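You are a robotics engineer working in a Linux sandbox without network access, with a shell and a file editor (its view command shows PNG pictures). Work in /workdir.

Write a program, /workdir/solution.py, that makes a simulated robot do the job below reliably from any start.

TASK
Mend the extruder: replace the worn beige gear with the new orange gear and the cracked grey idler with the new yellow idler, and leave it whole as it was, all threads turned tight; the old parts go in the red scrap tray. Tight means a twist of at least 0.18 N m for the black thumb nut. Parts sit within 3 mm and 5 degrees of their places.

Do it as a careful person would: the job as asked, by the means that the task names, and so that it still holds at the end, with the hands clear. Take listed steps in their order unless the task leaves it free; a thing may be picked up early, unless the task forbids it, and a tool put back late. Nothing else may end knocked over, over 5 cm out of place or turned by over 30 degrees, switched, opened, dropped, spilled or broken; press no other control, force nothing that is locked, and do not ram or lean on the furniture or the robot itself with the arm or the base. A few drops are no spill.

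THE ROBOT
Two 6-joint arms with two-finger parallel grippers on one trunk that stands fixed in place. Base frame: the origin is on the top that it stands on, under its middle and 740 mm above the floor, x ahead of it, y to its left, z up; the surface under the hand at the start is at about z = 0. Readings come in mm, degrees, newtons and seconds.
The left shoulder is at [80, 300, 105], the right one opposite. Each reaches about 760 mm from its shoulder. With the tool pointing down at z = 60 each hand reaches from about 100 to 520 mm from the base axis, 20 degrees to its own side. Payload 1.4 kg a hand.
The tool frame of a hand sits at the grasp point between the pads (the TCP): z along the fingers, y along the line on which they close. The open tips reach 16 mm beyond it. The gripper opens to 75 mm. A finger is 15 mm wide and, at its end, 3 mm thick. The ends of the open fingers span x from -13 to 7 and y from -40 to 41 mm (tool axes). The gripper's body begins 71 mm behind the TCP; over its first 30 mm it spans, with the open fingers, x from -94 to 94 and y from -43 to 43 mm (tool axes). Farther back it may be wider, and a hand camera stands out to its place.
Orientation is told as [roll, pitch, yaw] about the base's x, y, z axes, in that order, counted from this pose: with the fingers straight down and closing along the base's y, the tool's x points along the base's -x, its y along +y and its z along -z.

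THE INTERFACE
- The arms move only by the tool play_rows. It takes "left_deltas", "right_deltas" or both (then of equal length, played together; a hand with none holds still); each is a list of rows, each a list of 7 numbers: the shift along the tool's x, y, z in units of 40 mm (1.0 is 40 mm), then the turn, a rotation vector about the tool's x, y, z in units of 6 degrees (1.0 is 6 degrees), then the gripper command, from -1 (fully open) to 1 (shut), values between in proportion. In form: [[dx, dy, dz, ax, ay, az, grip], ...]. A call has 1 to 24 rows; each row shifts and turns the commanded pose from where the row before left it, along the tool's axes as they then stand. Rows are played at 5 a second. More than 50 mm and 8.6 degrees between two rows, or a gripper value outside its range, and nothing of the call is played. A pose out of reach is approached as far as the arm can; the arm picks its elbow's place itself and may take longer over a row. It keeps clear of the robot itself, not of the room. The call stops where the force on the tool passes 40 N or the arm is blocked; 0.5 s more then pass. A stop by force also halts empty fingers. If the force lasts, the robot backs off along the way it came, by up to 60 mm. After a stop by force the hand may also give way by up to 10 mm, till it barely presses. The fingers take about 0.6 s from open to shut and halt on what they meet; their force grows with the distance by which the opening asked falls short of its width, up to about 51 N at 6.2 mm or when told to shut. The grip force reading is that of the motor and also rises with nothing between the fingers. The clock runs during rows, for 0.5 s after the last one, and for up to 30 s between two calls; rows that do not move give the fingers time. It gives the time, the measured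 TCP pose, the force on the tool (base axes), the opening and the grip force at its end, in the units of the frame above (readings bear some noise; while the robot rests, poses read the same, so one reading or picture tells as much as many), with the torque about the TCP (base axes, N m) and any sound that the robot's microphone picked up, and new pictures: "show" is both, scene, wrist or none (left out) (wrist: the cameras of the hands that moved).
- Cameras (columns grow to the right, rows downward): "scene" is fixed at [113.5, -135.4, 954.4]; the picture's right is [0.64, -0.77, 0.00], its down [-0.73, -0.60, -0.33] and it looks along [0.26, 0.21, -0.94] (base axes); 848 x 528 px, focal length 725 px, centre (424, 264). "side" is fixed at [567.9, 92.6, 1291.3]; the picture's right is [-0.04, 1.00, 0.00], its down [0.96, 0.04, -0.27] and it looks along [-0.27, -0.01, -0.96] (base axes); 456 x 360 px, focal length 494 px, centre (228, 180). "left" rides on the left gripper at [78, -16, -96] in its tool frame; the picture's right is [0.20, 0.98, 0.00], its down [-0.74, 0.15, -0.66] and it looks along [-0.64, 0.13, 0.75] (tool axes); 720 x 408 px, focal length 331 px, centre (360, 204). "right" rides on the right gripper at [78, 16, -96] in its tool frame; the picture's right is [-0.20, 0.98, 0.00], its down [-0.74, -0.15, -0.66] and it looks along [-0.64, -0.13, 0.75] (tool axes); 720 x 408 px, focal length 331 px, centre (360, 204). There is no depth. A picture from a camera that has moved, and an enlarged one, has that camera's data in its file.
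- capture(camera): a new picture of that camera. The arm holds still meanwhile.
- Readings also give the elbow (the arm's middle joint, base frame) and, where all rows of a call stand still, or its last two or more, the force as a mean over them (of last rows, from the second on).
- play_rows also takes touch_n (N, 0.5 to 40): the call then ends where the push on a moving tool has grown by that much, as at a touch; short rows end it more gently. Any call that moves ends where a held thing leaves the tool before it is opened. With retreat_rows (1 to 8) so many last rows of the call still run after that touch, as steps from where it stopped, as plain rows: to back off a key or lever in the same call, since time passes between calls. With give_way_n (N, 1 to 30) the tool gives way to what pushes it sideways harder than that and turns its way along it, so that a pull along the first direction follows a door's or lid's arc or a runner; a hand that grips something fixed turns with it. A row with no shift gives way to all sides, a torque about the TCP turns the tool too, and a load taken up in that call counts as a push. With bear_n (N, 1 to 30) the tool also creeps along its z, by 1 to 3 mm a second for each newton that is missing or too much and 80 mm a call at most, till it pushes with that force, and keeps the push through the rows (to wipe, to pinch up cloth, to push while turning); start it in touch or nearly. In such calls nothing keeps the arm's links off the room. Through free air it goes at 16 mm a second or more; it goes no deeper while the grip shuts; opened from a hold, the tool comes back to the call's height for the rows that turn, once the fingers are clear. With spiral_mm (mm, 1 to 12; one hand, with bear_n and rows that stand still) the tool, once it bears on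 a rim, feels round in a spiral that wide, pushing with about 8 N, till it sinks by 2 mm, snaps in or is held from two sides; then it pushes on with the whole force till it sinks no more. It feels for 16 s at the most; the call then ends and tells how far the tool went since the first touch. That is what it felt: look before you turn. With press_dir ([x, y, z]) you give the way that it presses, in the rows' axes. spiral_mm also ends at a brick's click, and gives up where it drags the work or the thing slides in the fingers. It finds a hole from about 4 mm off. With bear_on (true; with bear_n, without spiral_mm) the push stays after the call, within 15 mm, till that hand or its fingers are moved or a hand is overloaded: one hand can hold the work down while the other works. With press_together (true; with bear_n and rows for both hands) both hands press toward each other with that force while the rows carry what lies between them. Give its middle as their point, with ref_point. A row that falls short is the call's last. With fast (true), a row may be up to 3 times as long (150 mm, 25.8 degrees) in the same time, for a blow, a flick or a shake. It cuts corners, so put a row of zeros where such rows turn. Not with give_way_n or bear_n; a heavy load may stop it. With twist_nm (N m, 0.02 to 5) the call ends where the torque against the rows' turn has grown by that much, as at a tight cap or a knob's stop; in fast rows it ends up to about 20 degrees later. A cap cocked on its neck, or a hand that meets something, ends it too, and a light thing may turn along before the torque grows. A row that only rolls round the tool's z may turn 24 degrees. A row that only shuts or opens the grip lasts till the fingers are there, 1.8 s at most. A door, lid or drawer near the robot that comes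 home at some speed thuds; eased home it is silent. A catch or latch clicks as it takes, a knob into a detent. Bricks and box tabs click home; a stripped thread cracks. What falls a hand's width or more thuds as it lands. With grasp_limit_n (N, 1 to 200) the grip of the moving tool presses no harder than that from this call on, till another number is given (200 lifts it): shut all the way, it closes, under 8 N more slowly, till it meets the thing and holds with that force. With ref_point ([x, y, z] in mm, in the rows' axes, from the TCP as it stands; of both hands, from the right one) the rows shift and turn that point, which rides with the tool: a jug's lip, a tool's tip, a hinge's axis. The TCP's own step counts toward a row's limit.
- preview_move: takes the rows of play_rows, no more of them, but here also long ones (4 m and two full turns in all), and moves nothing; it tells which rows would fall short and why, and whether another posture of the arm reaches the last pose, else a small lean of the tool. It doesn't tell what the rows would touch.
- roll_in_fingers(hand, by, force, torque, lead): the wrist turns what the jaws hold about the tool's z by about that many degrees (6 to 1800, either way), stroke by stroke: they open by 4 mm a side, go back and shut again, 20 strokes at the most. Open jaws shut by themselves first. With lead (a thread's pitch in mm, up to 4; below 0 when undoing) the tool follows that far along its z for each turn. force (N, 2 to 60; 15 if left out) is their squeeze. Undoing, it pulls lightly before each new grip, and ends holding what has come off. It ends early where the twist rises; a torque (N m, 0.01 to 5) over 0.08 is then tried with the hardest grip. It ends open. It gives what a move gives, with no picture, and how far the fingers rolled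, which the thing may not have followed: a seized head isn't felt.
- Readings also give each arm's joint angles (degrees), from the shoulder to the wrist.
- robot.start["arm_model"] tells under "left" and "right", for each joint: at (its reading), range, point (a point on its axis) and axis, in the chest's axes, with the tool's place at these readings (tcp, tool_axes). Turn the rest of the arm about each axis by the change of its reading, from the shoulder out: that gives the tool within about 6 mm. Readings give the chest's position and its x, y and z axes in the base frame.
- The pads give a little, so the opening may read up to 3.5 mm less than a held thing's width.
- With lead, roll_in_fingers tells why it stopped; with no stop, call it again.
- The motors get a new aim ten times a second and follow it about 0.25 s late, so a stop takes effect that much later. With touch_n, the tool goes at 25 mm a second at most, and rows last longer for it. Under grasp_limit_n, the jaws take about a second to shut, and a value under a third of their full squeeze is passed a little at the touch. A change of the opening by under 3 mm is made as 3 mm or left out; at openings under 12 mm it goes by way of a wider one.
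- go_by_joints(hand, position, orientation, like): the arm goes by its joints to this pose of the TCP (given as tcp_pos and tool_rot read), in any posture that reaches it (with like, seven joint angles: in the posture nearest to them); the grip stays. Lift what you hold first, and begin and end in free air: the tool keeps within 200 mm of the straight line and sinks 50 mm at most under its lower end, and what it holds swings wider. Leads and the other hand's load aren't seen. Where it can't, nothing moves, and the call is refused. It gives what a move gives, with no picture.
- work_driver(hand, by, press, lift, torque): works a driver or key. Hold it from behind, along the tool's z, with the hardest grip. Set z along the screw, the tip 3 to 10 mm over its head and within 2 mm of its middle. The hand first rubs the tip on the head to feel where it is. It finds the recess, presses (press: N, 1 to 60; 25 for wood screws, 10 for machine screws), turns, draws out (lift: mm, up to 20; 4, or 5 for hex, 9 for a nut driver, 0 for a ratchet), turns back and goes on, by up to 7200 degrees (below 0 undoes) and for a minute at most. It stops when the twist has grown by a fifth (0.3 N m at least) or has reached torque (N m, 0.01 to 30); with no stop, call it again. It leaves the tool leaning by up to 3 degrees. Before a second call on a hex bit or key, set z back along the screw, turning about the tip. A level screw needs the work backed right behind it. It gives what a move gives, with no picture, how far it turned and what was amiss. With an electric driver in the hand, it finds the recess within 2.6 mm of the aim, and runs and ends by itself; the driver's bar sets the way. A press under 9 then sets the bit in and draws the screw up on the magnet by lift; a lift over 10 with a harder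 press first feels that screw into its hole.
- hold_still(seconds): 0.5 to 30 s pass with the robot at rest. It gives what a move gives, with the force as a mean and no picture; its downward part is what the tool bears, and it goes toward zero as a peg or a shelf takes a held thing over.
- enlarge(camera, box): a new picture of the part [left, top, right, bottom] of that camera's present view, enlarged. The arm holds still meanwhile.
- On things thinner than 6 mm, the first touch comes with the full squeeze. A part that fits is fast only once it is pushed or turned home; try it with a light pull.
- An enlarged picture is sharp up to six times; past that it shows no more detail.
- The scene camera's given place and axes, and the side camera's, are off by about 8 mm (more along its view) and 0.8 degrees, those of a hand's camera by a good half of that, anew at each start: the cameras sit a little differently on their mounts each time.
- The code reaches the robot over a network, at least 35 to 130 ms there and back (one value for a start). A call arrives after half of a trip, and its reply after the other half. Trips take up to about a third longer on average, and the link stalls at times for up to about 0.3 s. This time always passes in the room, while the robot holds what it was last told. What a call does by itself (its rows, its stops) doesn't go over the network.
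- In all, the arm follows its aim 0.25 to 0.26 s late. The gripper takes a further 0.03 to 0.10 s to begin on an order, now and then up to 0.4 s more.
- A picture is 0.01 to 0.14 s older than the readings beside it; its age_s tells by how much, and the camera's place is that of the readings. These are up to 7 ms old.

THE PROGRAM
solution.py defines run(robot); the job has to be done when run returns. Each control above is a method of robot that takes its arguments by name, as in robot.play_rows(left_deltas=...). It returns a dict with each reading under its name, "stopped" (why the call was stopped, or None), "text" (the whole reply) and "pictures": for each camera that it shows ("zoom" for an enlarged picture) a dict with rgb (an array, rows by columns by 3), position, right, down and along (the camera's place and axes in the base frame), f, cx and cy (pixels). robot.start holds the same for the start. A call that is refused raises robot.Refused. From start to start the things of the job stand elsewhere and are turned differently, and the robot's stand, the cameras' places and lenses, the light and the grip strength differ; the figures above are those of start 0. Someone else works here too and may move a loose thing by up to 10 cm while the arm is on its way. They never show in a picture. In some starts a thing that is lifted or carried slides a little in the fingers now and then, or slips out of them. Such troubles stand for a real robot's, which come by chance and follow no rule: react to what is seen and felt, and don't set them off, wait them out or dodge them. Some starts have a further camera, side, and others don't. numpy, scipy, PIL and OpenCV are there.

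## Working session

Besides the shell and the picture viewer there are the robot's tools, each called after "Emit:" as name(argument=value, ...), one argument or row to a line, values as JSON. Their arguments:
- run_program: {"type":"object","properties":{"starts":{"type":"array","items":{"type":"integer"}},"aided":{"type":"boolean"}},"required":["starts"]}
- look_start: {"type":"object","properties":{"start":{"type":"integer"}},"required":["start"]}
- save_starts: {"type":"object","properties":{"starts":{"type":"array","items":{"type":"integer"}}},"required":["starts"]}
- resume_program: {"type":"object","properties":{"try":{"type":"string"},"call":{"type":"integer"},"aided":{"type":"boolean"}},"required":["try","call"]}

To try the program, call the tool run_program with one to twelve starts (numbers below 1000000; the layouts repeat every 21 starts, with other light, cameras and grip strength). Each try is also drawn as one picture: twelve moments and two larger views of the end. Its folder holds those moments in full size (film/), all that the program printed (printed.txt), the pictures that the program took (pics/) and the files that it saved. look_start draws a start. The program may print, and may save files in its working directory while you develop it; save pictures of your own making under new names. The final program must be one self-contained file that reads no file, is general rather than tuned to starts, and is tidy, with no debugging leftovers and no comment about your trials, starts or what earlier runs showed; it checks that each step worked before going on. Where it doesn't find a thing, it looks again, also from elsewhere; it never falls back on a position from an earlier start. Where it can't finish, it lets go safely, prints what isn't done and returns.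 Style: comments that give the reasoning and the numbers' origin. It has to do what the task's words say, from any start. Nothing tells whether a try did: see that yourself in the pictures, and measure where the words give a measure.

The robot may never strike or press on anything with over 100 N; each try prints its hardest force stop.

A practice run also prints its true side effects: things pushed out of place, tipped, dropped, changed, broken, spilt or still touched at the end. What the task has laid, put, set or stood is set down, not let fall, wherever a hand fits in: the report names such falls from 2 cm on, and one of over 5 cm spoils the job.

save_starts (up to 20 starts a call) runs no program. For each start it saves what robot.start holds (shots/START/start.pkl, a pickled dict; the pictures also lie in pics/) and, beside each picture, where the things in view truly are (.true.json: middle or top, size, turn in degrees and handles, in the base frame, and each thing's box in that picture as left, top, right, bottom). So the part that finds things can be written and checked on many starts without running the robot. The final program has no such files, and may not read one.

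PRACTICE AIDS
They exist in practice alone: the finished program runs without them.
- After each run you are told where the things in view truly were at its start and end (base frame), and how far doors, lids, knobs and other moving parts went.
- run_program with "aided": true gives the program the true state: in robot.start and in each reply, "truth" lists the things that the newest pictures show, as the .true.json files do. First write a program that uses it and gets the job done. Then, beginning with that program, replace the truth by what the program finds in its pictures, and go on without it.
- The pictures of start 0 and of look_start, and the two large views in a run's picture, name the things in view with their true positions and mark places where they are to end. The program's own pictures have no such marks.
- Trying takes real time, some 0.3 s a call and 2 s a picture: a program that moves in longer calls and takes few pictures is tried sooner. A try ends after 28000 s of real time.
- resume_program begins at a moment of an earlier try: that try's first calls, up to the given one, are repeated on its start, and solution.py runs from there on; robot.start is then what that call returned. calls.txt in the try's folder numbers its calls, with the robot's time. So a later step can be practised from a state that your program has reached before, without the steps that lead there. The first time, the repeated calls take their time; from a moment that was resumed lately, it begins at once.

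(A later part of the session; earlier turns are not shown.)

Emit:
run_program(
  starts=[116,117,118,119,120,121,122,123,124,125,126,127],
)

```text
start 116: the program ran to its end; ended at 776 s after 945 calls; force stops 0; side effects: none; picture: runs/065_start116/film.png
truly, at the start (base frame, mm): orange gear middle [184.0, 184.0, 12.0], turned 14.0 degrees; yellow idler middle [365.0, 323.0, 11.0], turned 44.0 degrees; extruder cover middle [280.0, 120.0, 84.0], turned -90.0 degrees; black thumb nut middle [280.0, 130.0, 94.0], turned -90.0 degrees; worn beige gear middle [280.0, 130.0, 67.0], turned -90.0 degrees; cracked grey idler middle [280.0, 155.0, 73.0], turned -90.0 degrees; red scrap tray top [295.0, -28.0, 4.0], turned -90.0 degrees; fan bridge middle [425.0, -330.0, 23.0], turned -90.0 degrees; bridge rest middle [425.0, -330.0, 6.0], turned -90.0 degrees; stepper driver middle [340.0, -178.0, 18.0], turned -90.0 degrees; controller leaflet middle [579.0, -330.0, 133.0], turned -90.0 degrees; spares board middle [256.0, 317.0, 11.0], turned -87.0 degrees; stepper driver middle [290.0, -178.0, 18.0], turned -90.0 degrees; stepper driver middle [340.0, -126.0, 18.0], turned -90.0 degrees; driver holder middle [290.0, -152.0, 6.0], turned -90.0 degrees; extruder leaflet middle [603.0, 218.0, 133.0], turned -87.0 degrees
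truly, at the end (base frame, mm): orange gear middle [280.0, 130.0, 67.0], turned 58.0 degrees; yellow idler middle [280.0, 155.0, 73.0], turned -90.0 degrees; extruder cover middle [280.0, 120.0, 84.0], turned -90.0 degrees; black thumb nut middle [101.0, 188.0, 12.0], turned 137.0 degrees; worn beige gear middle [256.0, -31.0, 16.0], turned -4.0 degrees; cracked grey idler middle [320.0, -30.0, 10.0], turned -90.0 degrees; red scrap tray top [295.0, -28.0, 4.0], turned -90.0 degrees; fan bridge middle [425.0, -330.0, 23.0], turned -90.0 degrees; bridge rest middle [425.0, -330.0, 6.0], turned -90.0 degrees; stepper driver middle [340.0, -178.0, 18.0], turned -90.0 degrees; controller leaflet middle [579.0, -330.0, 133.0], turned -90.0 degrees; stepper driver middle [290.0, -178.0, 18.0], turned -90.0 degrees; stepper driver middle [340.0, -126.0, 18.0], turned -90.0 degrees; driver holder middle [290.0, -152.0, 6.0], turned -90.0 degrees; motor pinion middle [280.0, 95.0, 60.0], turned to -0.6 degrees (shut 0.0, open 360.0); stepper driver middle [290.0, -126.0, 18.0], turned -90.0 degrees
truly, parts that move: motor pinion turns from 0 (shut) to 360 (open) degrees: 0 at the start, -0.6 to 0 on the way, -0.6 at the end
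Trouble: it slipped out of the fingers
Trouble: there is no room to grasp the thumb nut
Trouble: there is no room to grasp the thumb nut
Trouble: there is no room to grasp the thumb nut
Trouble: there is no room to grasp the thumb nut
Trouble: there is no room to grasp the thumb nut
Trouble: there is no room to grasp the thumb nut
Trouble: there is no room to grasp the thumb nut
Trouble: there is no room to grasp the thumb nut
Trouble: there is no room to grasp the thumb nut
Trouble: there is no room to grasp the thumb nut
Trouble: there is no room to grasp the thumb nut
Trouble: there is no room to grasp the thumb nut
Trouble: there is no room to grasp the thumb nut
Trouble: there is no room to grasp the thumb nut
Trouble: there is no room to grasp the thumb nut
Not done: the thumb nut is not fitted; the thumb nut is not tight

start 117: the program ran to its end; ended at 893 s after 543 calls; force stops 0; side effects: none; picture: runs/065_start117/film.png
truly, at the start (base frame, mm): orange gear middle [311.0, 130.0, 12.0], turned 160.0 degrees; yellow idler middle [259.0, 324.0, 10.0], turned 63.0 degrees; extruder cover middle [230.0, 70.0, 84.0], turned -90.0 degrees; black thumb nut middle [230.0, 80.0, 94.0], turned -90.0 degrees; worn beige gear middle [230.0, 80.0, 67.0], turned -90.0 degrees; cracked grey idler middle [230.0, 105.0, 73.0], turned -90.0 degrees; red scrap tray top [245.0, -78.0, 4.0], turned -90.0 degrees; fan bridge middle [375.0, -380.0, 23.0], turned -90.0 degrees; bridge rest middle [375.0, -380.0, 6.0], turned -90.0 degrees; controller leaflet middle [529.0, -380.0, 133.0], turned -90.0 degrees; stepper driver middle [290.0, -228.0, 18.0], turned -90.0 degrees; stepper driver middle [290.0, -176.0, 18.0], turned -90.0 degrees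; stepper driver middle [240.0, -228.0, 18.0], turned -90.0 degrees; spares board middle [230.0, 275.0, 11.0], turned -117.0 degrees; driver holder middle [240.0, -202.0, 6.0], turned -90.0 degrees; stepper driver middle [240.0, -176.0, 18.0], turned -90.0 degrees
truly, at the end (base frame, mm): orange gear middle [230.0, 80.0, 67.0], turned 111.0 degrees; yellow idler middle [230.0, 105.0, 73.0], turned -90.0 degrees; extruder cover middle [230.0, 70.0, 84.0], turned -90.0 degrees; black thumb nut middle [230.0, 80.0, 95.0], turned -133.0 degrees; worn beige gear middle [204.0, -80.0, 16.0], turned -94.0 degrees; cracked grey idler middle [274.0, -71.0, 10.0], turned -90.0 degrees; red scrap tray top [245.0, -78.0, 4.0], turned -90.0 degrees; fan bridge middle [375.0, -380.0, 23.0], turned -90.0 degrees; bridge rest middle [375.0, -380.0, 6.0], turned -90.0 degrees; controller leaflet middle [529.0, -380.0, 133.0], turned -90.0 degrees; stepper driver middle [290.0, -228.0, 18.0], turned -90.0 degrees; stepper driver middle [290.0, -176.0, 18.0], turned -90.0 degrees; stepper driver middle [240.0, -228.0, 18.0], turned -90.0 degrees; driver holder middle [240.0, -202.0, 6.0], turned -90.0 degrees; motor pinion middle [230.0, 45.0, 60.0], turned to 0.0 degrees (shut 0.0, open 360.0); stepper driver middle [240.0, -176.0, 18.0], turned -90.0 degrees
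truly, parts that move: motor pinion turns from 0 (shut) to 360 (open) degrees: 0 at the start, 0 to 0 on the way, 0 at the end
Trouble: it slipped out of the fingers
Done.

start 118: the program ran to its end; ended at 838 s after 516 calls; force stops 0; side effects: none; picture: runs/065_start118/film.png
truly, at the start (base frame, mm): orange gear middle [349.0, 72.0, 16.0], turned 167.0 degrees; yellow idler middle [229.0, 372.0, 6.0], turned 73.0 degrees; extruder cover middle [280.0, 120.0, 84.0], turned -90.0 degrees; black thumb nut middle [280.0, 130.0, 94.0], turned -90.0 degrees; worn beige gear middle [280.0, 130.0, 67.0], turned -90.0 degrees; cracked grey idler middle [280.0, 155.0, 73.0], turned -90.0 degrees; red scrap tray top [295.0, -28.0, 4.0], turned -90.0 degrees; fan bridge middle [425.0, -330.0, 23.0], turned -90.0 degrees; bridge rest middle [425.0, -330.0, 6.0], turned -90.0 degrees; spares board middle [295.0, 280.0, 11.0], turned -90.0 degrees; stepper driver middle [340.0, -178.0, 18.0], turned -90.0 degrees; controller leaflet middle [579.0, -330.0, 133.0], turned -90.0 degrees; stepper driver middle [290.0, -178.0, 18.0], turned -90.0 degrees; stepper driver middle [340.0, -126.0, 18.0], turned -90.0 degrees; driver holder middle [290.0, -152.0, 6.0], turned -90.0 degrees; stepper driver middle [290.0, -126.0, 18.0], turned -90.0 degrees
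truly, at the end (base frame, mm): orange gear middle [280.0, 130.0, 67.0], turned 90.0 degrees; yellow idler middle [280.0, 155.0, 73.0], turned -90.0 degrees; extruder cover middle [280.0, 120.0, 84.0], turned -90.0 degrees; black thumb nut middle [280.0, 130.0, 94.0], turned -135.0 degrees; worn beige gear middle [256.0, -35.0, 16.0], turned -95.0 degrees; cracked grey idler middle [320.0, -19.0, 10.0], turned -90.0 degrees; red scrap tray top [295.0, -28.0, 4.0], turned -90.0 degrees; fan bridge middle [425.0, -330.0, 23.0], turned -90.0 degrees; bridge rest middle [425.0, -330.0, 6.0], turned -90.0 degrees; stepper driver middle [340.0, -178.0, 18.0], turned -90.0 degrees; controller leaflet middle [579.0, -330.0, 133.0], turned -90.0 degrees; stepper driver middle [290.0, -178.0, 18.0], turned -90.0 degrees; stepper driver middle [340.0, -126.0, 18.0], turned -90.0 degrees; motor pinion middle [280.0, 95.0, 60.0], turned to 0.0 degrees (shut 0.0, open 360.0); driver holder middle [290.0, -152.0, 6.0], turned -90.0 degrees; stepper driver middle [290.0, -126.0, 18.0], turned -90.0 degrees
truly, parts that move: motor pinion turns from 0 (shut) to 360 (open) degrees: 0 at the start, 0 to 0 on the way, 0 at the end
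Done.

start 119: the program ran to its end; ended at 904 s after 569 calls; force stops 0; side effects: none; picture: runs/065_start119/film.png
truly, at the start (base frame, mm): orange gear middle [162.0, 228.0, 12.0], turned 31.0 degrees; yellow idler middle [330.0, 397.0, 6.0], turned -84.0 degrees; extruder cover middle [280.0, 120.0, 84.0], turned -90.0 degrees; black thumb nut middle [280.0, 130.0, 94.0], turned -90.0 degrees; worn beige gear middle [280.0, 130.0, 67.0], turned -90.0 degrees; cracked grey idler middle [280.0, 155.0, 73.0], turned -90.0 degrees; red scrap tray top [295.0, -28.0, 4.0], turned -90.0 degrees; fan bridge middle [425.0, -330.0, 23.0], turned -90.0 degrees; bridge rest middle [425.0, -330.0, 6.0], turned -90.0 degrees; spares board middle [295.0, 280.0, 11.0], turned -90.0 degrees; stepper driver middle [340.0, -178.0, 18.0], turned -90.0 degrees; controller leaflet middle [579.0, -330.0, 133.0], turned -90.0 degrees; stepper driver middle [290.0, -178.0, 18.0], turned -90.0 degrees; stepper driver middle [340.0, -126.0, 18.0], turned -90.0 degrees; driver holder middle [290.0, -152.0, 6.0], turned -90.0 degrees; extruder leaflet middle [578.0, 157.0, 133.0], turned -91.0 degrees
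truly, at the end (base frame, mm): orange gear middle [280.0, 130.0, 67.0], turned -91.0 degrees; yellow idler middle [280.0, 155.0, 73.0], turned -90.0 degrees; extruder cover middle [280.0, 120.0, 84.0], turned -90.0 degrees; black thumb nut middle [280.0, 130.0, 95.0], turned -121.0 degrees; worn beige gear middle [246.0, -29.0, 16.0], turned -5.0 degrees; cracked grey idler middle [316.0, -23.0, 10.0], turned -88.0 degrees; red scrap tray top [295.0, -28.0, 4.0], turned -90.0 degrees; fan bridge middle [425.0, -330.0, 23.0], turned -90.0 degrees; bridge rest middle [425.0, -330.0, 6.0], turned -90.0 degrees; stepper driver middle [340.0, -178.0, 18.0], turned -90.0 degrees; controller leaflet middle [579.0, -330.0, 133.0], turned -90.0 degrees; stepper driver middle [290.0, -178.0, 18.0], turned -90.0 degrees; stepper driver middle [340.0, -126.0, 18.0], turned -90.0 degrees; driver holder middle [290.0, -152.0, 6.0], turned -90.0 degrees; motor pinion middle [280.0, 95.0, 60.0], turned to 0.0 degrees (shut 0.0, open 360.0); stepper driver middle [290.0, -126.0, 18.0], turned -90.0 degrees
truly, parts that move: motor pinion turns from 0 (shut) to 360 (open) degrees: 0 at the start, 0 to 0 on the way, 0 at the end
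Done.

start 120: the program ran to its end; ended at 863 s after 529 calls; force stops 0; side effects: none; picture: runs/065_start120/film.png
truly, at the start (base frame, mm): orange gear middle [140.0, 513.0, 21.0], turned 155.0 degrees; yellow idler middle [375.0, 331.0, 6.0], turned -174.0 degrees; extruder cover middle [280.0, 320.0, 84.0], turned -90.0 degrees; black thumb nut middle [280.0, 330.0, 94.0], turned -90.0 degrees; worn beige gear middle [280.0, 330.0, 67.0], turned -90.0 degrees; cracked grey idler middle [280.0, 355.0, 73.0], turned -90.0 degrees; red scrap tray top [295.0, 172.0, 4.0], turned -90.0 degrees; black terminal plug middle [354.0, -308.0, 18.0], turned -90.0 degrees; motor pinion middle [280.0, 295.0, 60.0], turned to 0.0 degrees (shut 0.0, open 360.0); green terminal plug middle [312.0, -282.0, 18.0], turned -90.0 degrees; orange terminal plug middle [312.0, -334.0, 18.0], turned -90.0 degrees; plug holder middle [290.0, -308.0, 8.0], turned -90.0 degrees; grey relay middle [268.0, -282.0, 23.0], turned -90.0 degrees; memory stick middle [268.0, -334.0, 28.0], turned -90.0 degrees; red scrap tray middle [295.0, 172.0, 12.0], turned -90.0 degrees; fan bridge middle [425.0, -130.0, 23.0], turned -90.0 degrees
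truly, at the end (base frame, mm): orange gear middle [280.0, 330.0, 67.0], turned -25.0 degrees; yellow idler middle [280.0, 355.0, 73.0], turned -90.0 degrees; extruder cover middle [280.0, 320.0, 84.0], turned -90.0 degrees; black thumb nut middle [280.0, 330.0, 95.0], turned -168.0 degrees; worn beige gear middle [245.0, 171.0, 16.0], turned -5.0 degrees; cracked grey idler middle [315.0, 172.0, 10.0], turned -90.0 degrees; red scrap tray top [295.0, 172.0, 4.0], turned -90.0 degrees; black terminal plug middle [354.0, -308.0, 18.0], turned -90.0 degrees; green terminal plug middle [312.0, -282.0, 18.0], turned -90.0 degrees; orange terminal plug middle [312.0, -334.0, 18.0], turned -90.0 degrees; plug holder middle [290.0, -308.0, 8.0], turned -90.0 degrees; grey relay middle [268.0, -282.0, 23.0], turned -90.0 degrees; memory stick middle [268.0, -334.0, 28.0], turned -90.0 degrees; fan bridge middle [425.0, -130.0, 23.0], turned -90.0 degrees; red fuse middle [228.0, -282.0, 16.0], turned -90.0 degrees; motor pinion middle [280.0, 295.0, 60.0], turned to -1.1 degrees (shut 0.0, open 360.0)
truly, parts that move: motor pinion turns from 0 (shut) to 360 (open) degrees: 0 at the start, -1.1 to 0 on the way, -1.1 at the end
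Done.

start 121: the program ran to its end; ended at 928 s after 582 calls; force stops 0; side effects: none; picture: runs/065_start121/film.png
truly, at the start (base frame, mm): orange gear middle [145.0, 188.0, 12.0], turned -65.0 degrees; yellow idler middle [110.0, 80.0, 6.0], turned 106.0 degrees; extruder cover middle [230.0, 70.0, 84.0], turned -90.0 degrees; black thumb nut middle [230.0, 80.0, 94.0], turned -90.0 degrees; worn beige gear middle [230.0, 80.0, 67.0], turned -90.0 degrees; cracked grey idler middle [230.0, 105.0, 73.0], turned -90.0 degrees; red scrap tray top [245.0, -78.0, 4.0], turned -90.0 degrees; fan bridge middle [375.0, -380.0, 23.0], turned -90.0 degrees; bridge rest middle [375.0, -380.0, 6.0], turned -90.0 degrees; controller leaflet middle [529.0, -380.0, 133.0], turned -90.0 degrees; stepper driver middle [290.0, -228.0, 18.0], turned -90.0 degrees; spares board middle [259.0, 241.0, 11.0], turned -87.0 degrees; stepper driver middle [290.0, -176.0, 18.0], turned -90.0 degrees; stepper driver middle [240.0, -228.0, 18.0], turned -90.0 degrees; extruder leaflet middle [542.0, 151.0, 133.0], turned -83.0 degrees; driver holder middle [240.0, -202.0, 6.0], turned -90.0 degrees
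truly, at the end (base frame, mm): orange gear middle [230.0, 80.0, 67.0], turned -164.0 degrees; yellow idler middle [230.0, 105.0, 73.0], turned -90.0 degrees; extruder cover middle [230.0, 70.0, 84.0], turned -90.0 degrees; black thumb nut middle [230.0, 80.0, 94.0], turned -138.0 degrees; worn beige gear middle [204.0, -78.0, 16.0], turned -84.0 degrees; cracked grey idler middle [271.0, -68.0, 10.0], turned -87.0 degrees; red scrap tray top [245.0, -78.0, 4.0], turned -90.0 degrees; fan bridge middle [375.0, -380.0, 23.0], turned -90.0 degrees; bridge rest middle [375.0, -380.0, 6.0], turned -90.0 degrees; controller leaflet middle [529.0, -380.0, 133.0], turned -90.0 degrees; stepper driver middle [290.0, -228.0, 18.0], turned -90.0 degrees; stepper driver middle [290.0, -176.0, 18.0], turned -90.0 degrees; stepper driver middle [240.0, -228.0, 18.0], turned -90.0 degrees; motor pinion middle [230.0, 45.0, 60.0], turned to 0.0 degrees (shut 0.0, open 360.0); driver holder middle [240.0, -202.0, 6.0], turned -90.0 degrees; stepper driver middle [240.0, -176.0, 18.0], turned -90.0 degrees
truly, parts that move: motor pinion turns from 0 (shut) to 360 (open) degrees: 0 at the start, 0 to 0 on the way, 0 at the end
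Trouble: the thumb nut is not where it was
Done.

start 122: the program ran to its end; ended at 849 s after 526 calls; force stops 0; side effects: none; picture: runs/065_start122/film.png
truly, at the start (base frame, mm): orange gear middle [287.0, 409.0, 19.0], turned 106.0 degrees; yellow idler middle [124.0, 496.0, 6.0], turned 10.0 degrees; extruder cover middle [280.0, 320.0, 84.0], turned -90.0 degrees; black thumb nut middle [280.0, 330.0, 94.0], turned -90.0 degrees; worn beige gear middle [280.0, 330.0, 67.0], turned -90.0 degrees; cracked grey idler middle [280.0, 355.0, 73.0], turned -90.0 degrees; red scrap tray top [295.0, 172.0, 4.0], turned -90.0 degrees; black terminal plug middle [354.0, -308.0, 18.0], turned -90.0 degrees; motor pinion middle [280.0, 295.0, 60.0], turned to 0.0 degrees (shut 0.0, open 360.0); green terminal plug middle [312.0, -282.0, 18.0], turned -90.0 degrees; orange terminal plug middle [312.0, -334.0, 18.0], turned -90.0 degrees; plug holder middle [290.0, -308.0, 8.0], turned -90.0 degrees; grey relay middle [268.0, -282.0, 23.0], turned -90.0 degrees; memory stick middle [268.0, -334.0, 28.0], turned -90.0 degrees; red scrap tray middle [295.0, 172.0, 12.0], turned -90.0 degrees; fan bridge middle [425.0, -130.0, 23.0], turned -90.0 degrees
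truly, at the end (base frame, mm): orange gear middle [280.0, 330.0, 67.0], turned -58.0 degrees; yellow idler middle [280.0, 355.0, 73.0], turned -90.0 degrees; extruder cover middle [280.0, 320.0, 84.0], turned -90.0 degrees; black thumb nut middle [280.0, 330.0, 95.0], turned -79.0 degrees; worn beige gear middle [244.0, 181.0, 16.0], turned -6.0 degrees; cracked grey idler middle [311.0, 190.0, 10.0], turned -91.0 degrees; red scrap tray top [295.0, 171.0, 4.0], turned -90.0 degrees; black terminal plug middle [354.0, -308.0, 18.0], turned -90.0 degrees; green terminal plug middle [312.0, -282.0, 18.0], turned -90.0 degrees; orange terminal plug middle [312.0, -334.0, 18.0], turned -90.0 degrees; plug holder middle [290.0, -308.0, 8.0], turned -90.0 degrees; grey relay middle [268.0, -282.0, 23.0], turned -90.0 degrees; memory stick middle [268.0, -334.0, 28.0], turned -90.0 degrees; fan bridge middle [425.0, -130.0, 23.0], turned -90.0 degrees; motor pinion middle [280.0, 295.0, 60.0], turned to 0.0 degrees (shut 0.0, open 360.0); red fuse middle [228.0, -282.0, 16.0], turned -90.0 degrees
truly, parts that move: motor pinion turns from 0 (shut) to 360 (open) degrees: 0 at the start, 0 to 0 on the way, 0 at the end
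Trouble: the new idler is not where it was
Done.

start 123: the program ran to its end; ended at 855 s after 519 calls; force stops 0; side effects: none; picture: runs/065_start123/film.png
truly, at the start (base frame, mm): orange gear middle [248.0, 175.0, 17.0], turned 91.0 degrees; yellow idler middle [254.0, 285.0, 14.0], turned 42.0 degrees; extruder cover middle [230.0, 70.0, 84.0], turned -90.0 degrees; black thumb nut middle [230.0, 80.0, 94.0], turned -90.0 degrees; worn beige gear middle [230.0, 80.0, 67.0], turned -90.0 degrees; cracked grey idler middle [230.0, 105.0, 73.0], turned -90.0 degrees; red scrap tray top [245.0, -78.0, 4.0], turned -90.0 degrees; fan bridge middle [375.0, -380.0, 23.0], turned -90.0 degrees; bridge rest middle [375.0, -380.0, 6.0], turned -90.0 degrees; controller leaflet middle [529.0, -380.0, 133.0], turned -90.0 degrees; stepper driver middle [290.0, -228.0, 18.0], turned -90.0 degrees; spares board middle [281.0, 278.0, 11.0], turned -55.0 degrees; stepper driver middle [290.0, -176.0, 18.0], turned -90.0 degrees; stepper driver middle [240.0, -228.0, 18.0], turned -90.0 degrees; driver holder middle [240.0, -202.0, 6.0], turned -90.0 degrees; stepper driver middle [240.0, -176.0, 18.0], turned -90.0 degrees
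truly, at the end (base frame, mm): orange gear middle [230.0, 80.0, 67.0], turned -16.0 degrees; yellow idler middle [230.0, 105.0, 73.0], turned -90.0 degrees; extruder cover middle [230.0, 70.0, 84.0], turned -89.0 degrees; black thumb nut middle [230.0, 80.0, 94.0], turned -180.0 degrees; worn beige gear middle [205.0, -79.0, 16.0], turned 175.0 degrees; cracked grey idler middle [267.0, -81.0, 10.0], turned -90.0 degrees; red scrap tray top [245.0, -78.0, 4.0], turned -90.0 degrees; fan bridge middle [375.0, -380.0, 23.0], turned -90.0 degrees; bridge rest middle [375.0, -380.0, 6.0], turned -90.0 degrees; controller leaflet middle [529.0, -380.0, 133.0], turned -90.0 degrees; stepper driver middle [290.0, -228.0, 18.0], turned -90.0 degrees; stepper driver middle [290.0, -176.0, 18.0], turned -90.0 degrees; stepper driver middle [240.0, -228.0, 18.0], turned -90.0 degrees; motor pinion middle [230.0, 45.0, 60.0], turned to 0.0 degrees (shut 0.0, open 360.0); driver holder middle [240.0, -202.0, 6.0], turned -90.0 degrees; stepper driver middle [240.0, -176.0, 18.0], turned -90.0 degrees
truly, parts that move: motor pinion turns from 0 (shut) to 360 (open) degrees: 0 at the start, 0 to 0 on the way, 0 at the end
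Done.

start 124: the program ran to its end; ended at 855 s after 524 calls; force stops 0; side effects: none; picture: runs/065_start124/film.png
truly, at the start (base frame, mm): orange gear middle [196.0, 359.0, 17.0], turned 68.0 degrees; yellow idler middle [295.0, 358.0, 11.0], turned 65.0 degrees; extruder cover middle [230.0, 120.0, 84.0], turned -90.0 degrees; black thumb nut middle [230.0, 130.0, 94.0], turned -90.0 degrees; worn beige gear middle [230.0, 130.0, 67.0], turned -90.0 degrees; cracked grey idler middle [230.0, 155.0, 73.0], turned -90.0 degrees; red scrap tray top [245.0, -28.0, 4.0], turned -90.0 degrees; fan bridge middle [375.0, -330.0, 23.0], turned -90.0 degrees; bridge rest middle [375.0, -330.0, 6.0], turned -90.0 degrees; controller leaflet middle [529.0, -330.0, 133.0], turned -90.0 degrees; extruder leaflet middle [529.0, 237.0, 133.0], turned -91.0 degrees; spares board middle [296.0, 297.0, 11.0], turned -90.0 degrees; stepper driver middle [290.0, -178.0, 18.0], turned -90.0 degrees; stepper driver middle [240.0, -178.0, 18.0], turned -90.0 degrees; stepper driver middle [290.0, -126.0, 18.0], turned -90.0 degrees; driver holder middle [240.0, -152.0, 6.0], turned -90.0 degrees
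truly, at the end (base frame, mm): orange gear middle [230.0, 130.0, 67.0], turned -101.0 degrees; yellow idler middle [230.0, 155.0, 73.0], turned -90.0 degrees; extruder cover middle [230.0, 120.0, 84.0], turned -90.0 degrees; black thumb nut middle [230.0, 130.0, 94.0], turned 13.0 degrees; worn beige gear middle [203.0, -36.0, 16.0], turned -95.0 degrees; cracked grey idler middle [269.0, -19.0, 10.0], turned -91.0 degrees; red scrap tray top [245.0, -28.0, 4.0], turned -90.0 degrees; fan bridge middle [375.0, -330.0, 23.0], turned -90.0 degrees; bridge rest middle [375.0, -330.0, 6.0], turned -90.0 degrees; controller leaflet middle [529.0, -330.0, 133.0], turned -90.0 degrees; stepper driver middle [290.0, -178.0, 18.0], turned -90.0 degrees; motor pinion middle [230.0, 95.0, 60.0], turned to 0.0 degrees (shut 0.0, open 360.0); stepper driver middle [240.0, -178.0, 18.0], turned -90.0 degrees; stepper driver middle [290.0, -126.0, 18.0], turned -90.0 degrees; driver holder middle [240.0, -152.0, 6.0], turned -90.0 degrees; stepper driver middle [240.0, -126.0, 18.0], turned -90.0 degrees
truly, parts that move: motor pinion turns from 0 (shut) to 360 (open) degrees: 0 at the start, 0 to 0 on the way, 0 at the end
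Done.

start 125: the program ran to its end; ended at 867 s after 507 calls; force stops 0; side effects: none; picture: runs/065_start125/film.png
truly, at the start (base frame, mm): orange gear middle [326.0, 324.0, 19.0], turned 16.0 degrees; yellow idler middle [135.0, 151.0, 6.0], turned -153.0 degrees; extruder cover middle [280.0, 120.0, 84.0], turned -90.0 degrees; black thumb nut middle [280.0, 130.0, 94.0], turned -90.0 degrees; worn beige gear middle [280.0, 130.0, 67.0], turned -90.0 degrees; cracked grey idler middle [280.0, 155.0, 73.0], turned -90.0 degrees; red scrap tray top [295.0, -28.0, 4.0], turned -90.0 degrees; fan bridge middle [425.0, -330.0, 23.0], turned -90.0 degrees; bridge rest middle [425.0, -330.0, 6.0], turned -90.0 degrees; spares board middle [292.0, 270.0, 11.0], turned -89.0 degrees; stepper driver middle [340.0, -178.0, 18.0], turned -90.0 degrees; controller leaflet middle [579.0, -330.0, 133.0], turned -90.0 degrees; stepper driver middle [290.0, -178.0, 18.0], turned -90.0 degrees; stepper driver middle [340.0, -126.0, 18.0], turned -90.0 degrees; driver holder middle [290.0, -152.0, 6.0], turned -90.0 degrees; extruder leaflet middle [568.0, 159.0, 133.0], turned -74.0 degrees
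truly, at the end (base frame, mm): orange gear middle [280.0, 130.0, 67.0], turned -69.0 degrees; yellow idler middle [280.0, 155.0, 73.0], turned -90.0 degrees; extruder cover middle [280.0, 120.0, 84.0], turned -90.0 degrees; black thumb nut middle [280.0, 130.0, 95.0], turned -123.0 degrees; worn beige gear middle [254.0, -20.0, 16.0], turned -174.0 degrees; cracked grey idler middle [318.0, -38.0, 10.0], turned -91.0 degrees; red scrap tray top [295.0, -28.0, 4.0], turned -90.0 degrees; fan bridge middle [425.0, -330.0, 23.0], turned -90.0 degrees; bridge rest middle [425.0, -330.0, 6.0], turned -90.0 degrees; stepper driver middle [340.0, -178.0, 18.0], turned -90.0 degrees; controller leaflet middle [579.0, -330.0, 133.0], turned -90.0 degrees; stepper driver middle [290.0, -178.0, 18.0], turned -90.0 degrees; stepper driver middle [340.0, -126.0, 18.0], turned -90.0 degrees; driver holder middle [290.0, -152.0, 6.0], turned -90.0 degrees; motor pinion middle [280.0, 95.0, 60.0], turned to 0.0 degrees (shut 0.0, open 360.0); stepper driver middle [290.0, -126.0, 18.0], turned -90.0 degrees
truly, parts that move: motor pinion turns from 0 (shut) to 360 (open) degrees: 0 at the start, 0 to 0 on the way, 0 at the end
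Done.

start 126: the program ran to its end; ended at 849 s after 518 calls; force stops 0; side effects: none; picture: runs/065_start126/film.png
truly, at the start (base frame, mm): orange gear middle [329.0, 250.0, 24.0], turned 66.0 degrees; yellow idler middle [376.0, 65.0, 6.0], turned 178.0 degrees; extruder cover middle [280.0, 70.0, 84.0], turned -90.0 degrees; black thumb nut middle [280.0, 80.0, 94.0], turned -90.0 degrees; worn beige gear middle [280.0, 80.0, 67.0], turned -90.0 degrees; cracked grey idler middle [280.0, 105.0, 73.0], turned -90.0 degrees; red scrap tray top [295.0, -78.0, 4.0], turned -90.0 degrees; stepper driver middle [340.0, -228.0, 18.0], turned -90.0 degrees; fan bridge middle [425.0, -380.0, 23.0], turned -90.0 degrees; bridge rest middle [425.0, -380.0, 6.0], turned -90.0 degrees; stepper driver middle [290.0, -228.0, 18.0], turned -90.0 degrees; spares board middle [291.0, 244.0, 11.0], turned -95.0 degrees; stepper driver middle [340.0, -176.0, 18.0], turned -90.0 degrees; driver holder middle [290.0, -202.0, 6.0], turned -90.0 degrees; stepper driver middle [290.0, -176.0, 18.0], turned -90.0 degrees; controller leaflet middle [579.0, -380.0, 133.0], turned -90.0 degrees
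truly, at the end (base frame, mm): orange gear middle [280.0, 80.0, 67.0], turned 26.0 degrees; yellow idler middle [280.0, 105.0, 73.0], turned -90.0 degrees; extruder cover middle [281.0, 70.0, 84.0], turned -89.0 degrees; black thumb nut middle [280.0, 80.0, 95.0], turned -110.0 degrees; worn beige gear middle [256.0, -87.0, 16.0], turned -85.0 degrees; cracked grey idler middle [321.0, -64.0, 10.0], turned -89.0 degrees; red scrap tray top [295.0, -78.0, 4.0], turned -90.0 degrees; stepper driver middle [340.0, -228.0, 18.0], turned -90.0 degrees; fan bridge middle [425.0, -380.0, 23.0], turned -90.0 degrees; bridge rest middle [425.0, -380.0, 6.0], turned -90.0 degrees; stepper driver middle [290.0, -228.0, 18.0], turned -90.0 degrees; stepper driver middle [340.0, -176.0, 18.0], turned -90.0 degrees; driver holder middle [290.0, -202.0, 6.0], turned -90.0 degrees; stepper driver middle [290.0, -176.0, 18.0], turned -90.0 degrees; controller leaflet middle [579.0, -380.0, 133.0], turned -90.0 degrees; steel thumb nut middle [235.0, -228.0, 13.0], turned -90.0 degrees
truly, parts that move: motor pinion turns from 0 (shut) to 360 (open) degrees: 0 at the start, 0 to 0 on the way, 0 at the end
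Done.

start 127: the program ran to its end; ended at 906 s after 535 calls; force stops 0; side effects: none; picture: runs/065_start127/film.png
truly, at the start (base frame, mm): orange gear middle [411.0, 230.0, 19.0], turned 24.0 degrees; yellow idler middle [378.0, 127.0, 6.0], turned 62.0 degrees; extruder cover middle [280.0, 120.0, 84.0], turned -90.0 degrees; black thumb nut middle [280.0, 130.0, 94.0], turned -90.0 degrees; worn beige gear middle [280.0, 130.0, 67.0], turned -90.0 degrees; cracked grey idler middle [280.0, 155.0, 73.0], turned -90.0 degrees; red scrap tray top [295.0, -28.0, 4.0], turned -90.0 degrees; fan bridge middle [425.0, -330.0, 23.0], turned -90.0 degrees; bridge rest middle [425.0, -330.0, 6.0], turned -90.0 degrees; spares board middle [312.0, 252.0, 11.0], turned -91.0 degrees; stepper driver middle [340.0, -178.0, 18.0], turned -90.0 degrees; controller leaflet middle [579.0, -330.0, 133.0], turned -90.0 degrees; stepper driver middle [290.0, -178.0, 18.0], turned -90.0 degrees; stepper driver middle [340.0, -126.0, 18.0], turned -90.0 degrees; driver holder middle [290.0, -152.0, 6.0], turned -90.0 degrees; stepper driver middle [290.0, -126.0, 18.0], turned -90.0 degrees
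truly, at the end (base frame, mm): orange gear middle [280.0, 130.0, 67.0], turned -68.0 degrees; yellow idler middle [280.0, 155.0, 73.0], turned -89.0 degrees; extruder cover middle [280.0, 120.0, 84.0], turned -90.0 degrees; black thumb nut middle [280.0, 130.0, 95.0], turned -87.0 degrees; worn beige gear middle [249.0, -36.0, 16.0], turned -95.0 degrees; cracked grey idler middle [319.0, -19.0, 10.0], turned -90.0 degrees; red scrap tray top [295.0, -28.0, 4.0], turned -90.0 degrees; fan bridge middle [425.0, -330.0, 23.0], turned -90.0 degrees; bridge rest middle [425.0, -330.0, 6.0], turned -90.0 degrees; stepper driver middle [340.0, -178.0, 18.0], turned -90.0 degrees; controller leaflet middle [579.0, -330.0, 133.0], turned -90.0 degrees; stepper driver middle [290.0, -178.0, 18.0], turned -90.0 degrees; stepper driver middle [340.0, -126.0, 18.0], turned -90.0 degrees; driver holder middle [290.0, -152.0, 6.0], turned -90.0 degrees; stepper driver middle [290.0, -126.0, 18.0], turned -90.0 degrees; motor pinion middle [280.0, 95.0, 60.0], turned to 0.0 degrees (shut 0.0, open 360.0)
truly, parts that move: motor pinion turns from 0 (shut) to 360 (open) degrees: 0 at the start, 0 to 0 on the way, 0 at the end
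Done.
```

View /workdir/runs/065_start116/film.png

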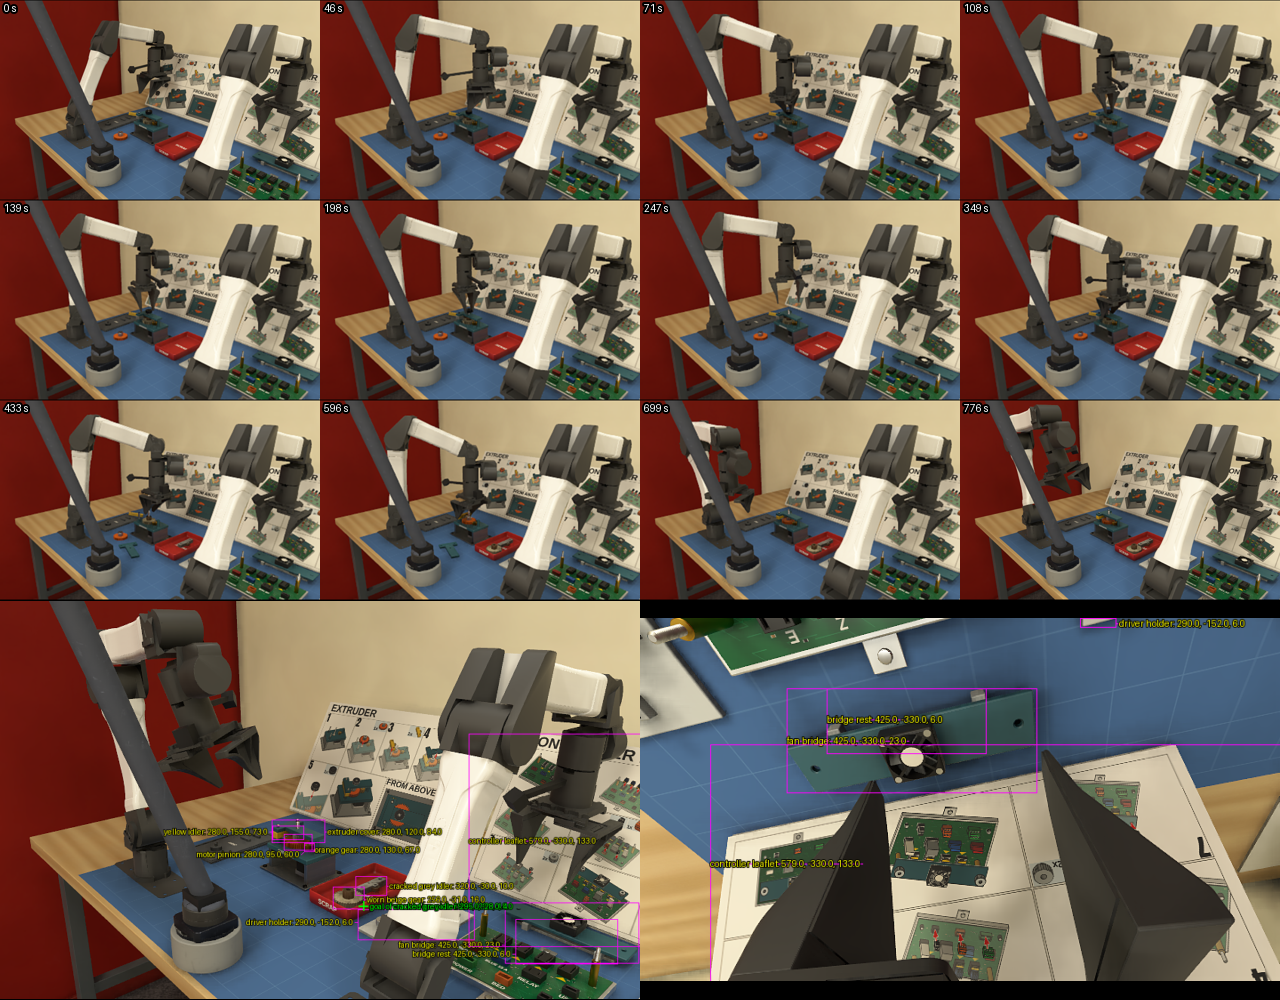

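View /workdir/runs/065_start127/film.png

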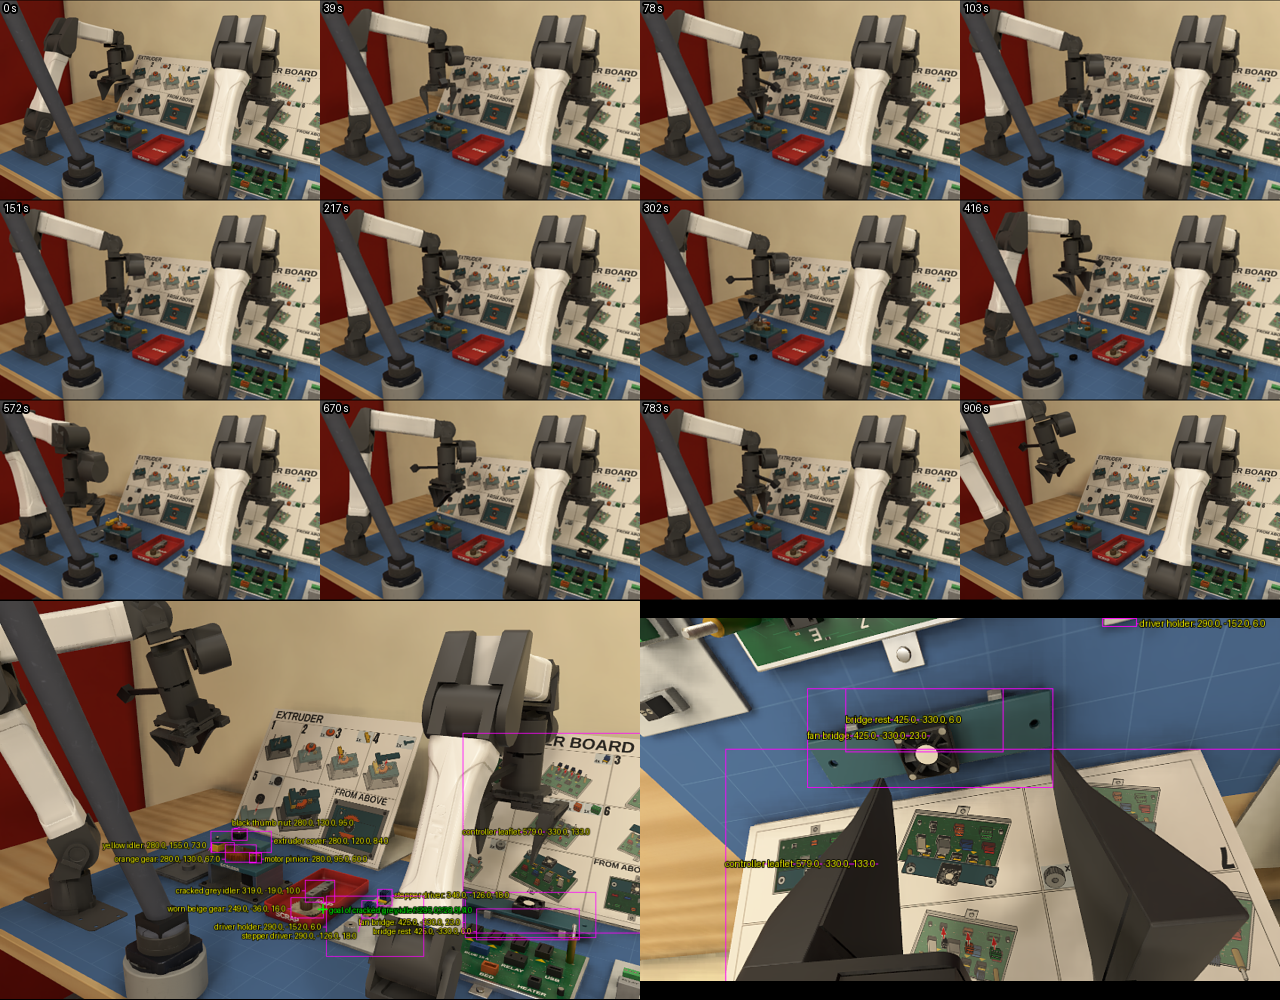

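```bash
cd /workdir && mkdir -p old/v11 && cp solution.py old/v11/solution_final.py; ls runs/065_start116 | head; wc -l runs/065_start116/calls.txt; cut -c1-160 runs/065_start116/calls.txt | sed -n '125,200p'
```

```text
calls.txt
film
film.png
pics
printed.txt
solution.py
945 runs/065_start116/calls.txt
125 231.0 s preview_move
126 232.2 s play_rows
127 232.9 s go_by_joints
128 234.1 s play_rows
129 234.8 s play_rows
130 237.4 s play_rows
131 237.4 s capture
132 240.1 s preview_move
133 241.2 s play_rows
134 242.0 s go_by_joints
135 247.2 s play_rows
136 247.9 s play_rows
137 250.5 s play_rows
138 250.5 s capture
139 252.2 s play_rows
140 253.0 s go_by_joints
141 258.1 s play_rows
142 259.5 s play_rows
143 262.5 s play_rows
144 262.5 s capture
145 264.9 s play_rows
146 264.9 s capture
147 267.3 s play_rows
148 267.4 s capture
149 269.8 s play_rows
150 269.8 s capture
151 272.2 s play_rows
152 272.2 s capture
153 274.6 s play_rows
154 274.7 s capture
155 283.2 s preview_move
156 288.7 s play_rows
157 293.4 s play_rows
158 294.2 s play_rows
159 295.5 s play_rows
160 298.1 s play_rows
161 298.1 s capture
162 298.5 s preview_move
163 299.7 s play_rows
164 300.4 s go_by_joints
165 305.9 s play_rows
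166 308.3 s play_rows
167 309.1 s play_rows
168 311.7 s play_rows
169 311.7 s capture
170 312.6 s capture
171 312.7 s enlarge
172 313.1 s preview_move
173 313.2 s preview_move
174 313.3 s preview_move
175 313.3 s preview_move
176 313.4 s preview_move
177 313.5 s preview_move
178 313.6 s preview_move
179 313.7 s preview_move
180 313.7 s preview_move
181 313.8 s preview_move
182 313.9 s preview_move
183 313.9 s preview_move
184 314.0 s preview_move
185 314.1 s preview_move
186 314.2 s preview_move
187 314.3 s preview_move
188 314.3 s preview_move
189 314.4 s preview_move
190 314.5 s preview_move
191 314.6 s preview_move
192 314.6 s preview_move
193 314.7 s preview_move
194 314.8 s preview_move
195 314.9 s preview_move
196 314.9 s preview_move
197 315.0 s preview_move
198 316.2 s play_rows
199 317.0 s go_by_joints
200 317.1 s preview_move
```

```bash
cd /workdir && cat src/dbg.py; cat off.py; cat src/exp.py | head -40; cat sub.py
```

```text
import pickle, time
np.set_printoptions(suppress=True,precision=2,linewidth=200)
_LOG=open('log.txt','w'); _N=[0]; QUIET=[False]
def _f(a): return f'{a:.2f}' if isinstance(a,(float,np.floating)) else str(a)
def say(*a):
    print(*map(_f,a),file=_LOG,flush=True)
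def extra(reply):
    return ' | '.join(l for l in reply['text'].split('\n') if l and not l.startswith(('time','left_','right_','chest','left j','right j','truth','picture')))[:700]
def keep(bench,look):
    _N[0]+=1; look.n=_N[0]
    say('LOOK',look.n,'t',bench.arm.reply.get('time'),'tcp',bench.arm.tool[:3,3])
    pickle.dump(dict(views=[(v.rgb.astype(np.uint8),v.f,v.centre,v.mat) for v in look.views],q=look.q,opening=bench.arm.opening,camera=bench.camera(look),mount=bench.mount,
        extruder=bench.extruder,stack=[p.name for p in bench.stack],held=bench.held and bench.held.name,in_hand=bench.in_hand,poses={p.name:p.pose for p in bench.parts},error=bench.arm.error.copy()),open(f'look{look.n:03d}.pkl','wb'))
def shown(look,part,shape,fit,others):
    if QUIET[0]: return
    say('  fit',getattr(look,'n',0),part.name if part else 'extruder',f'q {fit.quality:.2f} n {fit.samples:.0f} match {fit.match:.2f} area {fit.area:.0f}',nudge_between(fit.guess,fit.pose,fit.pivot))
    best=look.__dict__.setdefault('best',{}); k=part.name if part else 'extruder'
    if k not in best or fit.quality>best[k][0]: best[k]=(fit.quality,fit.pose)
    pickle.dump(best,open(f'fits{getattr(look,"n",0):03d}.pkl','wb'))
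import os, copy
class Counted:
    def __init__(s,robot,n): s.r=robot; s.n=n; s.start=robot.start; s.Refused=robot.Refused
    def __getattr__(s,name):
        f=getattr(s.r,name)
        def g(**k):
            j=_JOB[0]
            if not j.arm.holding: _CARRIED[0]=0
            if name=='play_rows' and DROPS and j.arm.holding and j.bench.held.name==DROPS[0][0] and not j.arm.reply.get('dropped'):
                rows=k['left_deltas']; _CARRIED[0]+=len(rows)
                if _CARRIED[0]>=DROPS[0][1]:
                    rows=[list(r) for r in rows[:max(len(rows)-(_CARRIED[0]-DROPS[0][1])+2,1)]]
                    g_=1-2*min(j.arm.opening+10,75)/75
                    if len(DROPS[0])>2:
                        r=f(left_deltas=rows); s.n+=1; a=copy.copy(j.arm); a.note(r); a.take_aim(a.q); j.arm.holding=False
                        a.play([np.array([a.q[0],-15,110,80,90,0])]); a.play([np.array([0,-15,110,80,90,DROPS[0][2]]),np.array([0,-15,110,80,175,DROPS[0][2]]),np.array([0,10,130,40,175,DROPS[0][2]])])
                        j.arm.holding=True; rows=[[0]*6+[g_]]; back=a
                    else: back=None
                    for r in rows[-3:]: r[6]=g_
                    f(left_deltas=rows+[[0]*6+[g_]]*2*(len(rows)<22)); r=f(left_deltas=[[0]*6+[1]]*3); s.n+=2
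                    say('DROPPED',DROPS.pop(0),'tcp',j.arm.tool_at(np.array(r['left_joint angles'])[JOINTS])[:3,3]); _CARRIED[0]=0
                    if back:
                        j.arm.holding=back.holding=False; back.grip=1; back.play([np.array([0,-15,110,80,175,0]),np.array([0,-15,110,80,90,0])]); r=back.reply; j.arm.holding=True
                    r['stopped']='left the tool'; return r
            r=f(**k); s.n+=1
            for t in r.get('truth') or []:
                if any(w in t['name'] for w in ('gear','idler','cover','black thumb')) and t.get('tilt'): say('  truth',t['name'],t.get('centre'),t.get('yaw'),t.get('tilt'))
            return r
        return g
def checkpoint(job):
    n=job.robot.n; b=job.bench; a=job.arm
    names=lambda ps:[p.name for p in ps]
    d=dict(n=n,N=_N[0],job={k:v for k,v in job.__dict__.items() if isinstance(v,(int,float,bool,np.ndarray,tuple))},
           arm={k:v for k,v in a.__dict__.items() if k not in('robot','chain','reply')},reply={k:v for k,v in a.reply.items() if k!='pictures'},chain=a.chain.__dict__,
           bench={k:v for k,v in b.__dict__.items() if isinstance(v,(np.ndarray,type(None),int,float)) and k not in('held','fallen')},fallen=names(b.fallen),
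           stack=names(b.stack),held=b.held and b.held.name,parts={p.name:{k:v for k,v in p.__dict__.items() if k in('pose','astray','seat','tumbled','not_at','laid')} for p in b.parts+[b.tray]})
    pickle.dump(d,open(f'ck{n}.pkl','wb')); say('CHECKPOINT call',n,'t',a.reply.get('time'),'stack',d['stack'],'held',d['held'],'real',time.time()-_T0)
_T0=time.time()
RESUME=None
DROPS=[]
RANDOM=0
_JOB=[None]; _CARRIED=[0]
def restore(job):
    robot=job.robot; n=0; _JOB[0]=job
    if RESUME:
        d=pickle.load(open(RESUME,'rb')); n=d['n']; _N[0]=d['N']; b=job.bench
        job.__dict__.update(d['job']); job.arm.__dict__.update(d['arm']); job.arm.reply=d['reply']; b.__dict__.update(d['bench'])
        by={p.name:p for p in b.parts+[b.tray]}
        for k,v in d['parts'].items(): by[k].__dict__.update(v)
        b.stack=[by[k] for k in d['stack']]; b.held=d['held'] and by[d['held']]; f=d.get('fallen') or []; b.fallen=[by[k] for k in ([f] if isinstance(f,str) else f)]
        if b.off_mat is None: b.off_mat=0*b.room; b.votes=1.0*(b.room>0); b.paper=b.leaflets<0
    if RANDOM:
        rng=np.random.default_rng(int(abs(robot.start['left_tcp_pos'][0])*10+abs(robot.start['left_tcp_pos'][2])*1000)+RANDOM)
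        order=['thumb nut','cover','old idler','old gear','new gear','new idler','cover','thumb nut']
        DROPS[:]=[(order[k],int(rng.integers(14,55))) for k in sorted(rng.choice(7,4,replace=False))]
        if 50<=RANDOM<100: DROPS[:]=[(order[k],int(r+rng.integers(1,12))) for k,r in enumerate((9,11,13,20))]
        if RANDOM>=100: DROPS[:]=[(order[k],24,int(rng.integers(-100,100))) for k in (2,3,4,5,6)]
        say('PLAN',DROPS)
    job.robot=job.arm.robot=job.bench.robot=Counted(robot,n)
    if RESUME and job.bench.held and not job.arm.holding: job.attempt(job.recover)
    return job
_run=run
def run(robot):
    if RESUME:
        class P:
            start=pickle.load(open(os.path.dirname(RESUME)+'/start.pkl','rb')); Refused=robot.Refused
            def __getattr__(s,k): return getattr(robot,k)
        r=P()
    else: r=robot
    pickle.dump(dict(r.start),open('start.pkl','wb'))
    _run(r)
import sys,pickle,os
sys.path.insert(0,'/workdir'); os.chdir('/tmp')
import solution as S, numpy as np
from solution import *
def load(ck):
    S.RESUME='/workdir/runs/'+ck
    class R:
        start=pickle.load(open(os.path.dirname(S.RESUME)+'/start.pkl','rb')); Refused=KeyError
    return S.restore(Job(R()))
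def draw_map(b,name='/workdir/v/map.png'):
    im=np.zeros(b.CELLS+(3,),np.uint8); im[...,0]=np.clip(b.room*3,0,255); im[...,2]=(b.leaflets<0)*255; im[...,1]=(b.room>0)*60
    im=cv2.resize(im[::-1,::-1],None,fx=4,fy=4,interpolation=cv2.INTER_NEAREST)
    px=lambda p:(int((b.CELLS[1]-1-(p[1]-b.CORNER[1])/b.CELL)*4),int((b.CELLS[0]-1-(p[0]-b.CORNER[0])/b.CELL)*4))
    for sh,T in [(p.shape,p.pose) for p in b.parts+[b.tray] if p.pose is not None]+[(b.assembly(),b.extruder)]:
        for p in apply(T,sh.points): cv2.circle(im,px(p),0,(255,255,255))
    for p in ((0,0),(60,300)): cv2.circle(im,px(p),5,(0,255,0))
    cv2.imwrite(name,im)
import glob
def cks(run): return sorted((f.split('runs/')[1] for f in glob.glob(f'/workdir/runs/{run}/ck*')),key=lambda s:int(s.split('ck')[-1][:-4]))
def look_of(run,n):
    d=pickle.load(open(f'/workdir/runs/{run}/look{n:03d}.pkl','rb'))
    V=[View(dict(rgb=rgb,f=f,cx=c[0]+.5,cy=c[1]+.5),mat) for rgb,f,c,mat in d['views']]
    l=Look(V[0],d['q'],d['opening']); l.views=V; return l
QUIET[0]=True
Counted.preview_move=lambda s,**k:dict(text='')
def job_at(run,n):
    """job restored from a look file (map drawn from the first survey)"""
    S.RESUME=None
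    class R:
        start=pickle.load(open(f'/workdir/runs/{run}/start.pkl','rb')); Refused=KeyError
        def preview_move(s,**k): return dict(text='')
    j=Job(R()); b=j.bench; d=pickle.load(open(f'/workdir/runs/{run}/look{n:03d}.pkl','rb')); P={p.name:p for p in b.parts}
    b.mount=d['mount']; b.extruder=d['extruder']; j.arm.error=d['error']
    looks=[look_of(run,k) for k in range(2,8)]; b.draw_map(looks); b.tray.pose=levelled(j.best_sight(looks,b.tray)[1].pose); QUIET[0]=True
    b.stack=[P[k] for k in d['stack']]; b.held=P.get(d['held']); b.in_hand=d['in_hand']
    for k,v in d['poses'].items(): P[k].pose=v
    j.arm.q=d['q']; j.arm.take_aim(d['q']); return j
_restore=restore
def restore(job):
    job=_restore(job); n=len(job.bench.stack); count=[0]
    _step=job.step
    def step():
        count[0]+=1
        if count[0]>1: raise SystemExit
        _step()
    job.step=step
    return job
def sub(f,a,b,n=1):
    f='/workdir/src/'+f+'.py'
    s=open(f).read(); assert s.count(a)>=1,(f,a)
    if n==1: assert s.count(a)==1,(f,a,s.count(a))
    open(f,'w').write(s.replace(a,b))
def cut(f,a,b,new):
    s=open('/workdir/src/'+f+'.py').read(); i=s.index(a); k=s.index(b,i) if b else len(s)
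    open('/workdir/src/'+f+'.py','w').write(s[:i]+new+s[k:])
```

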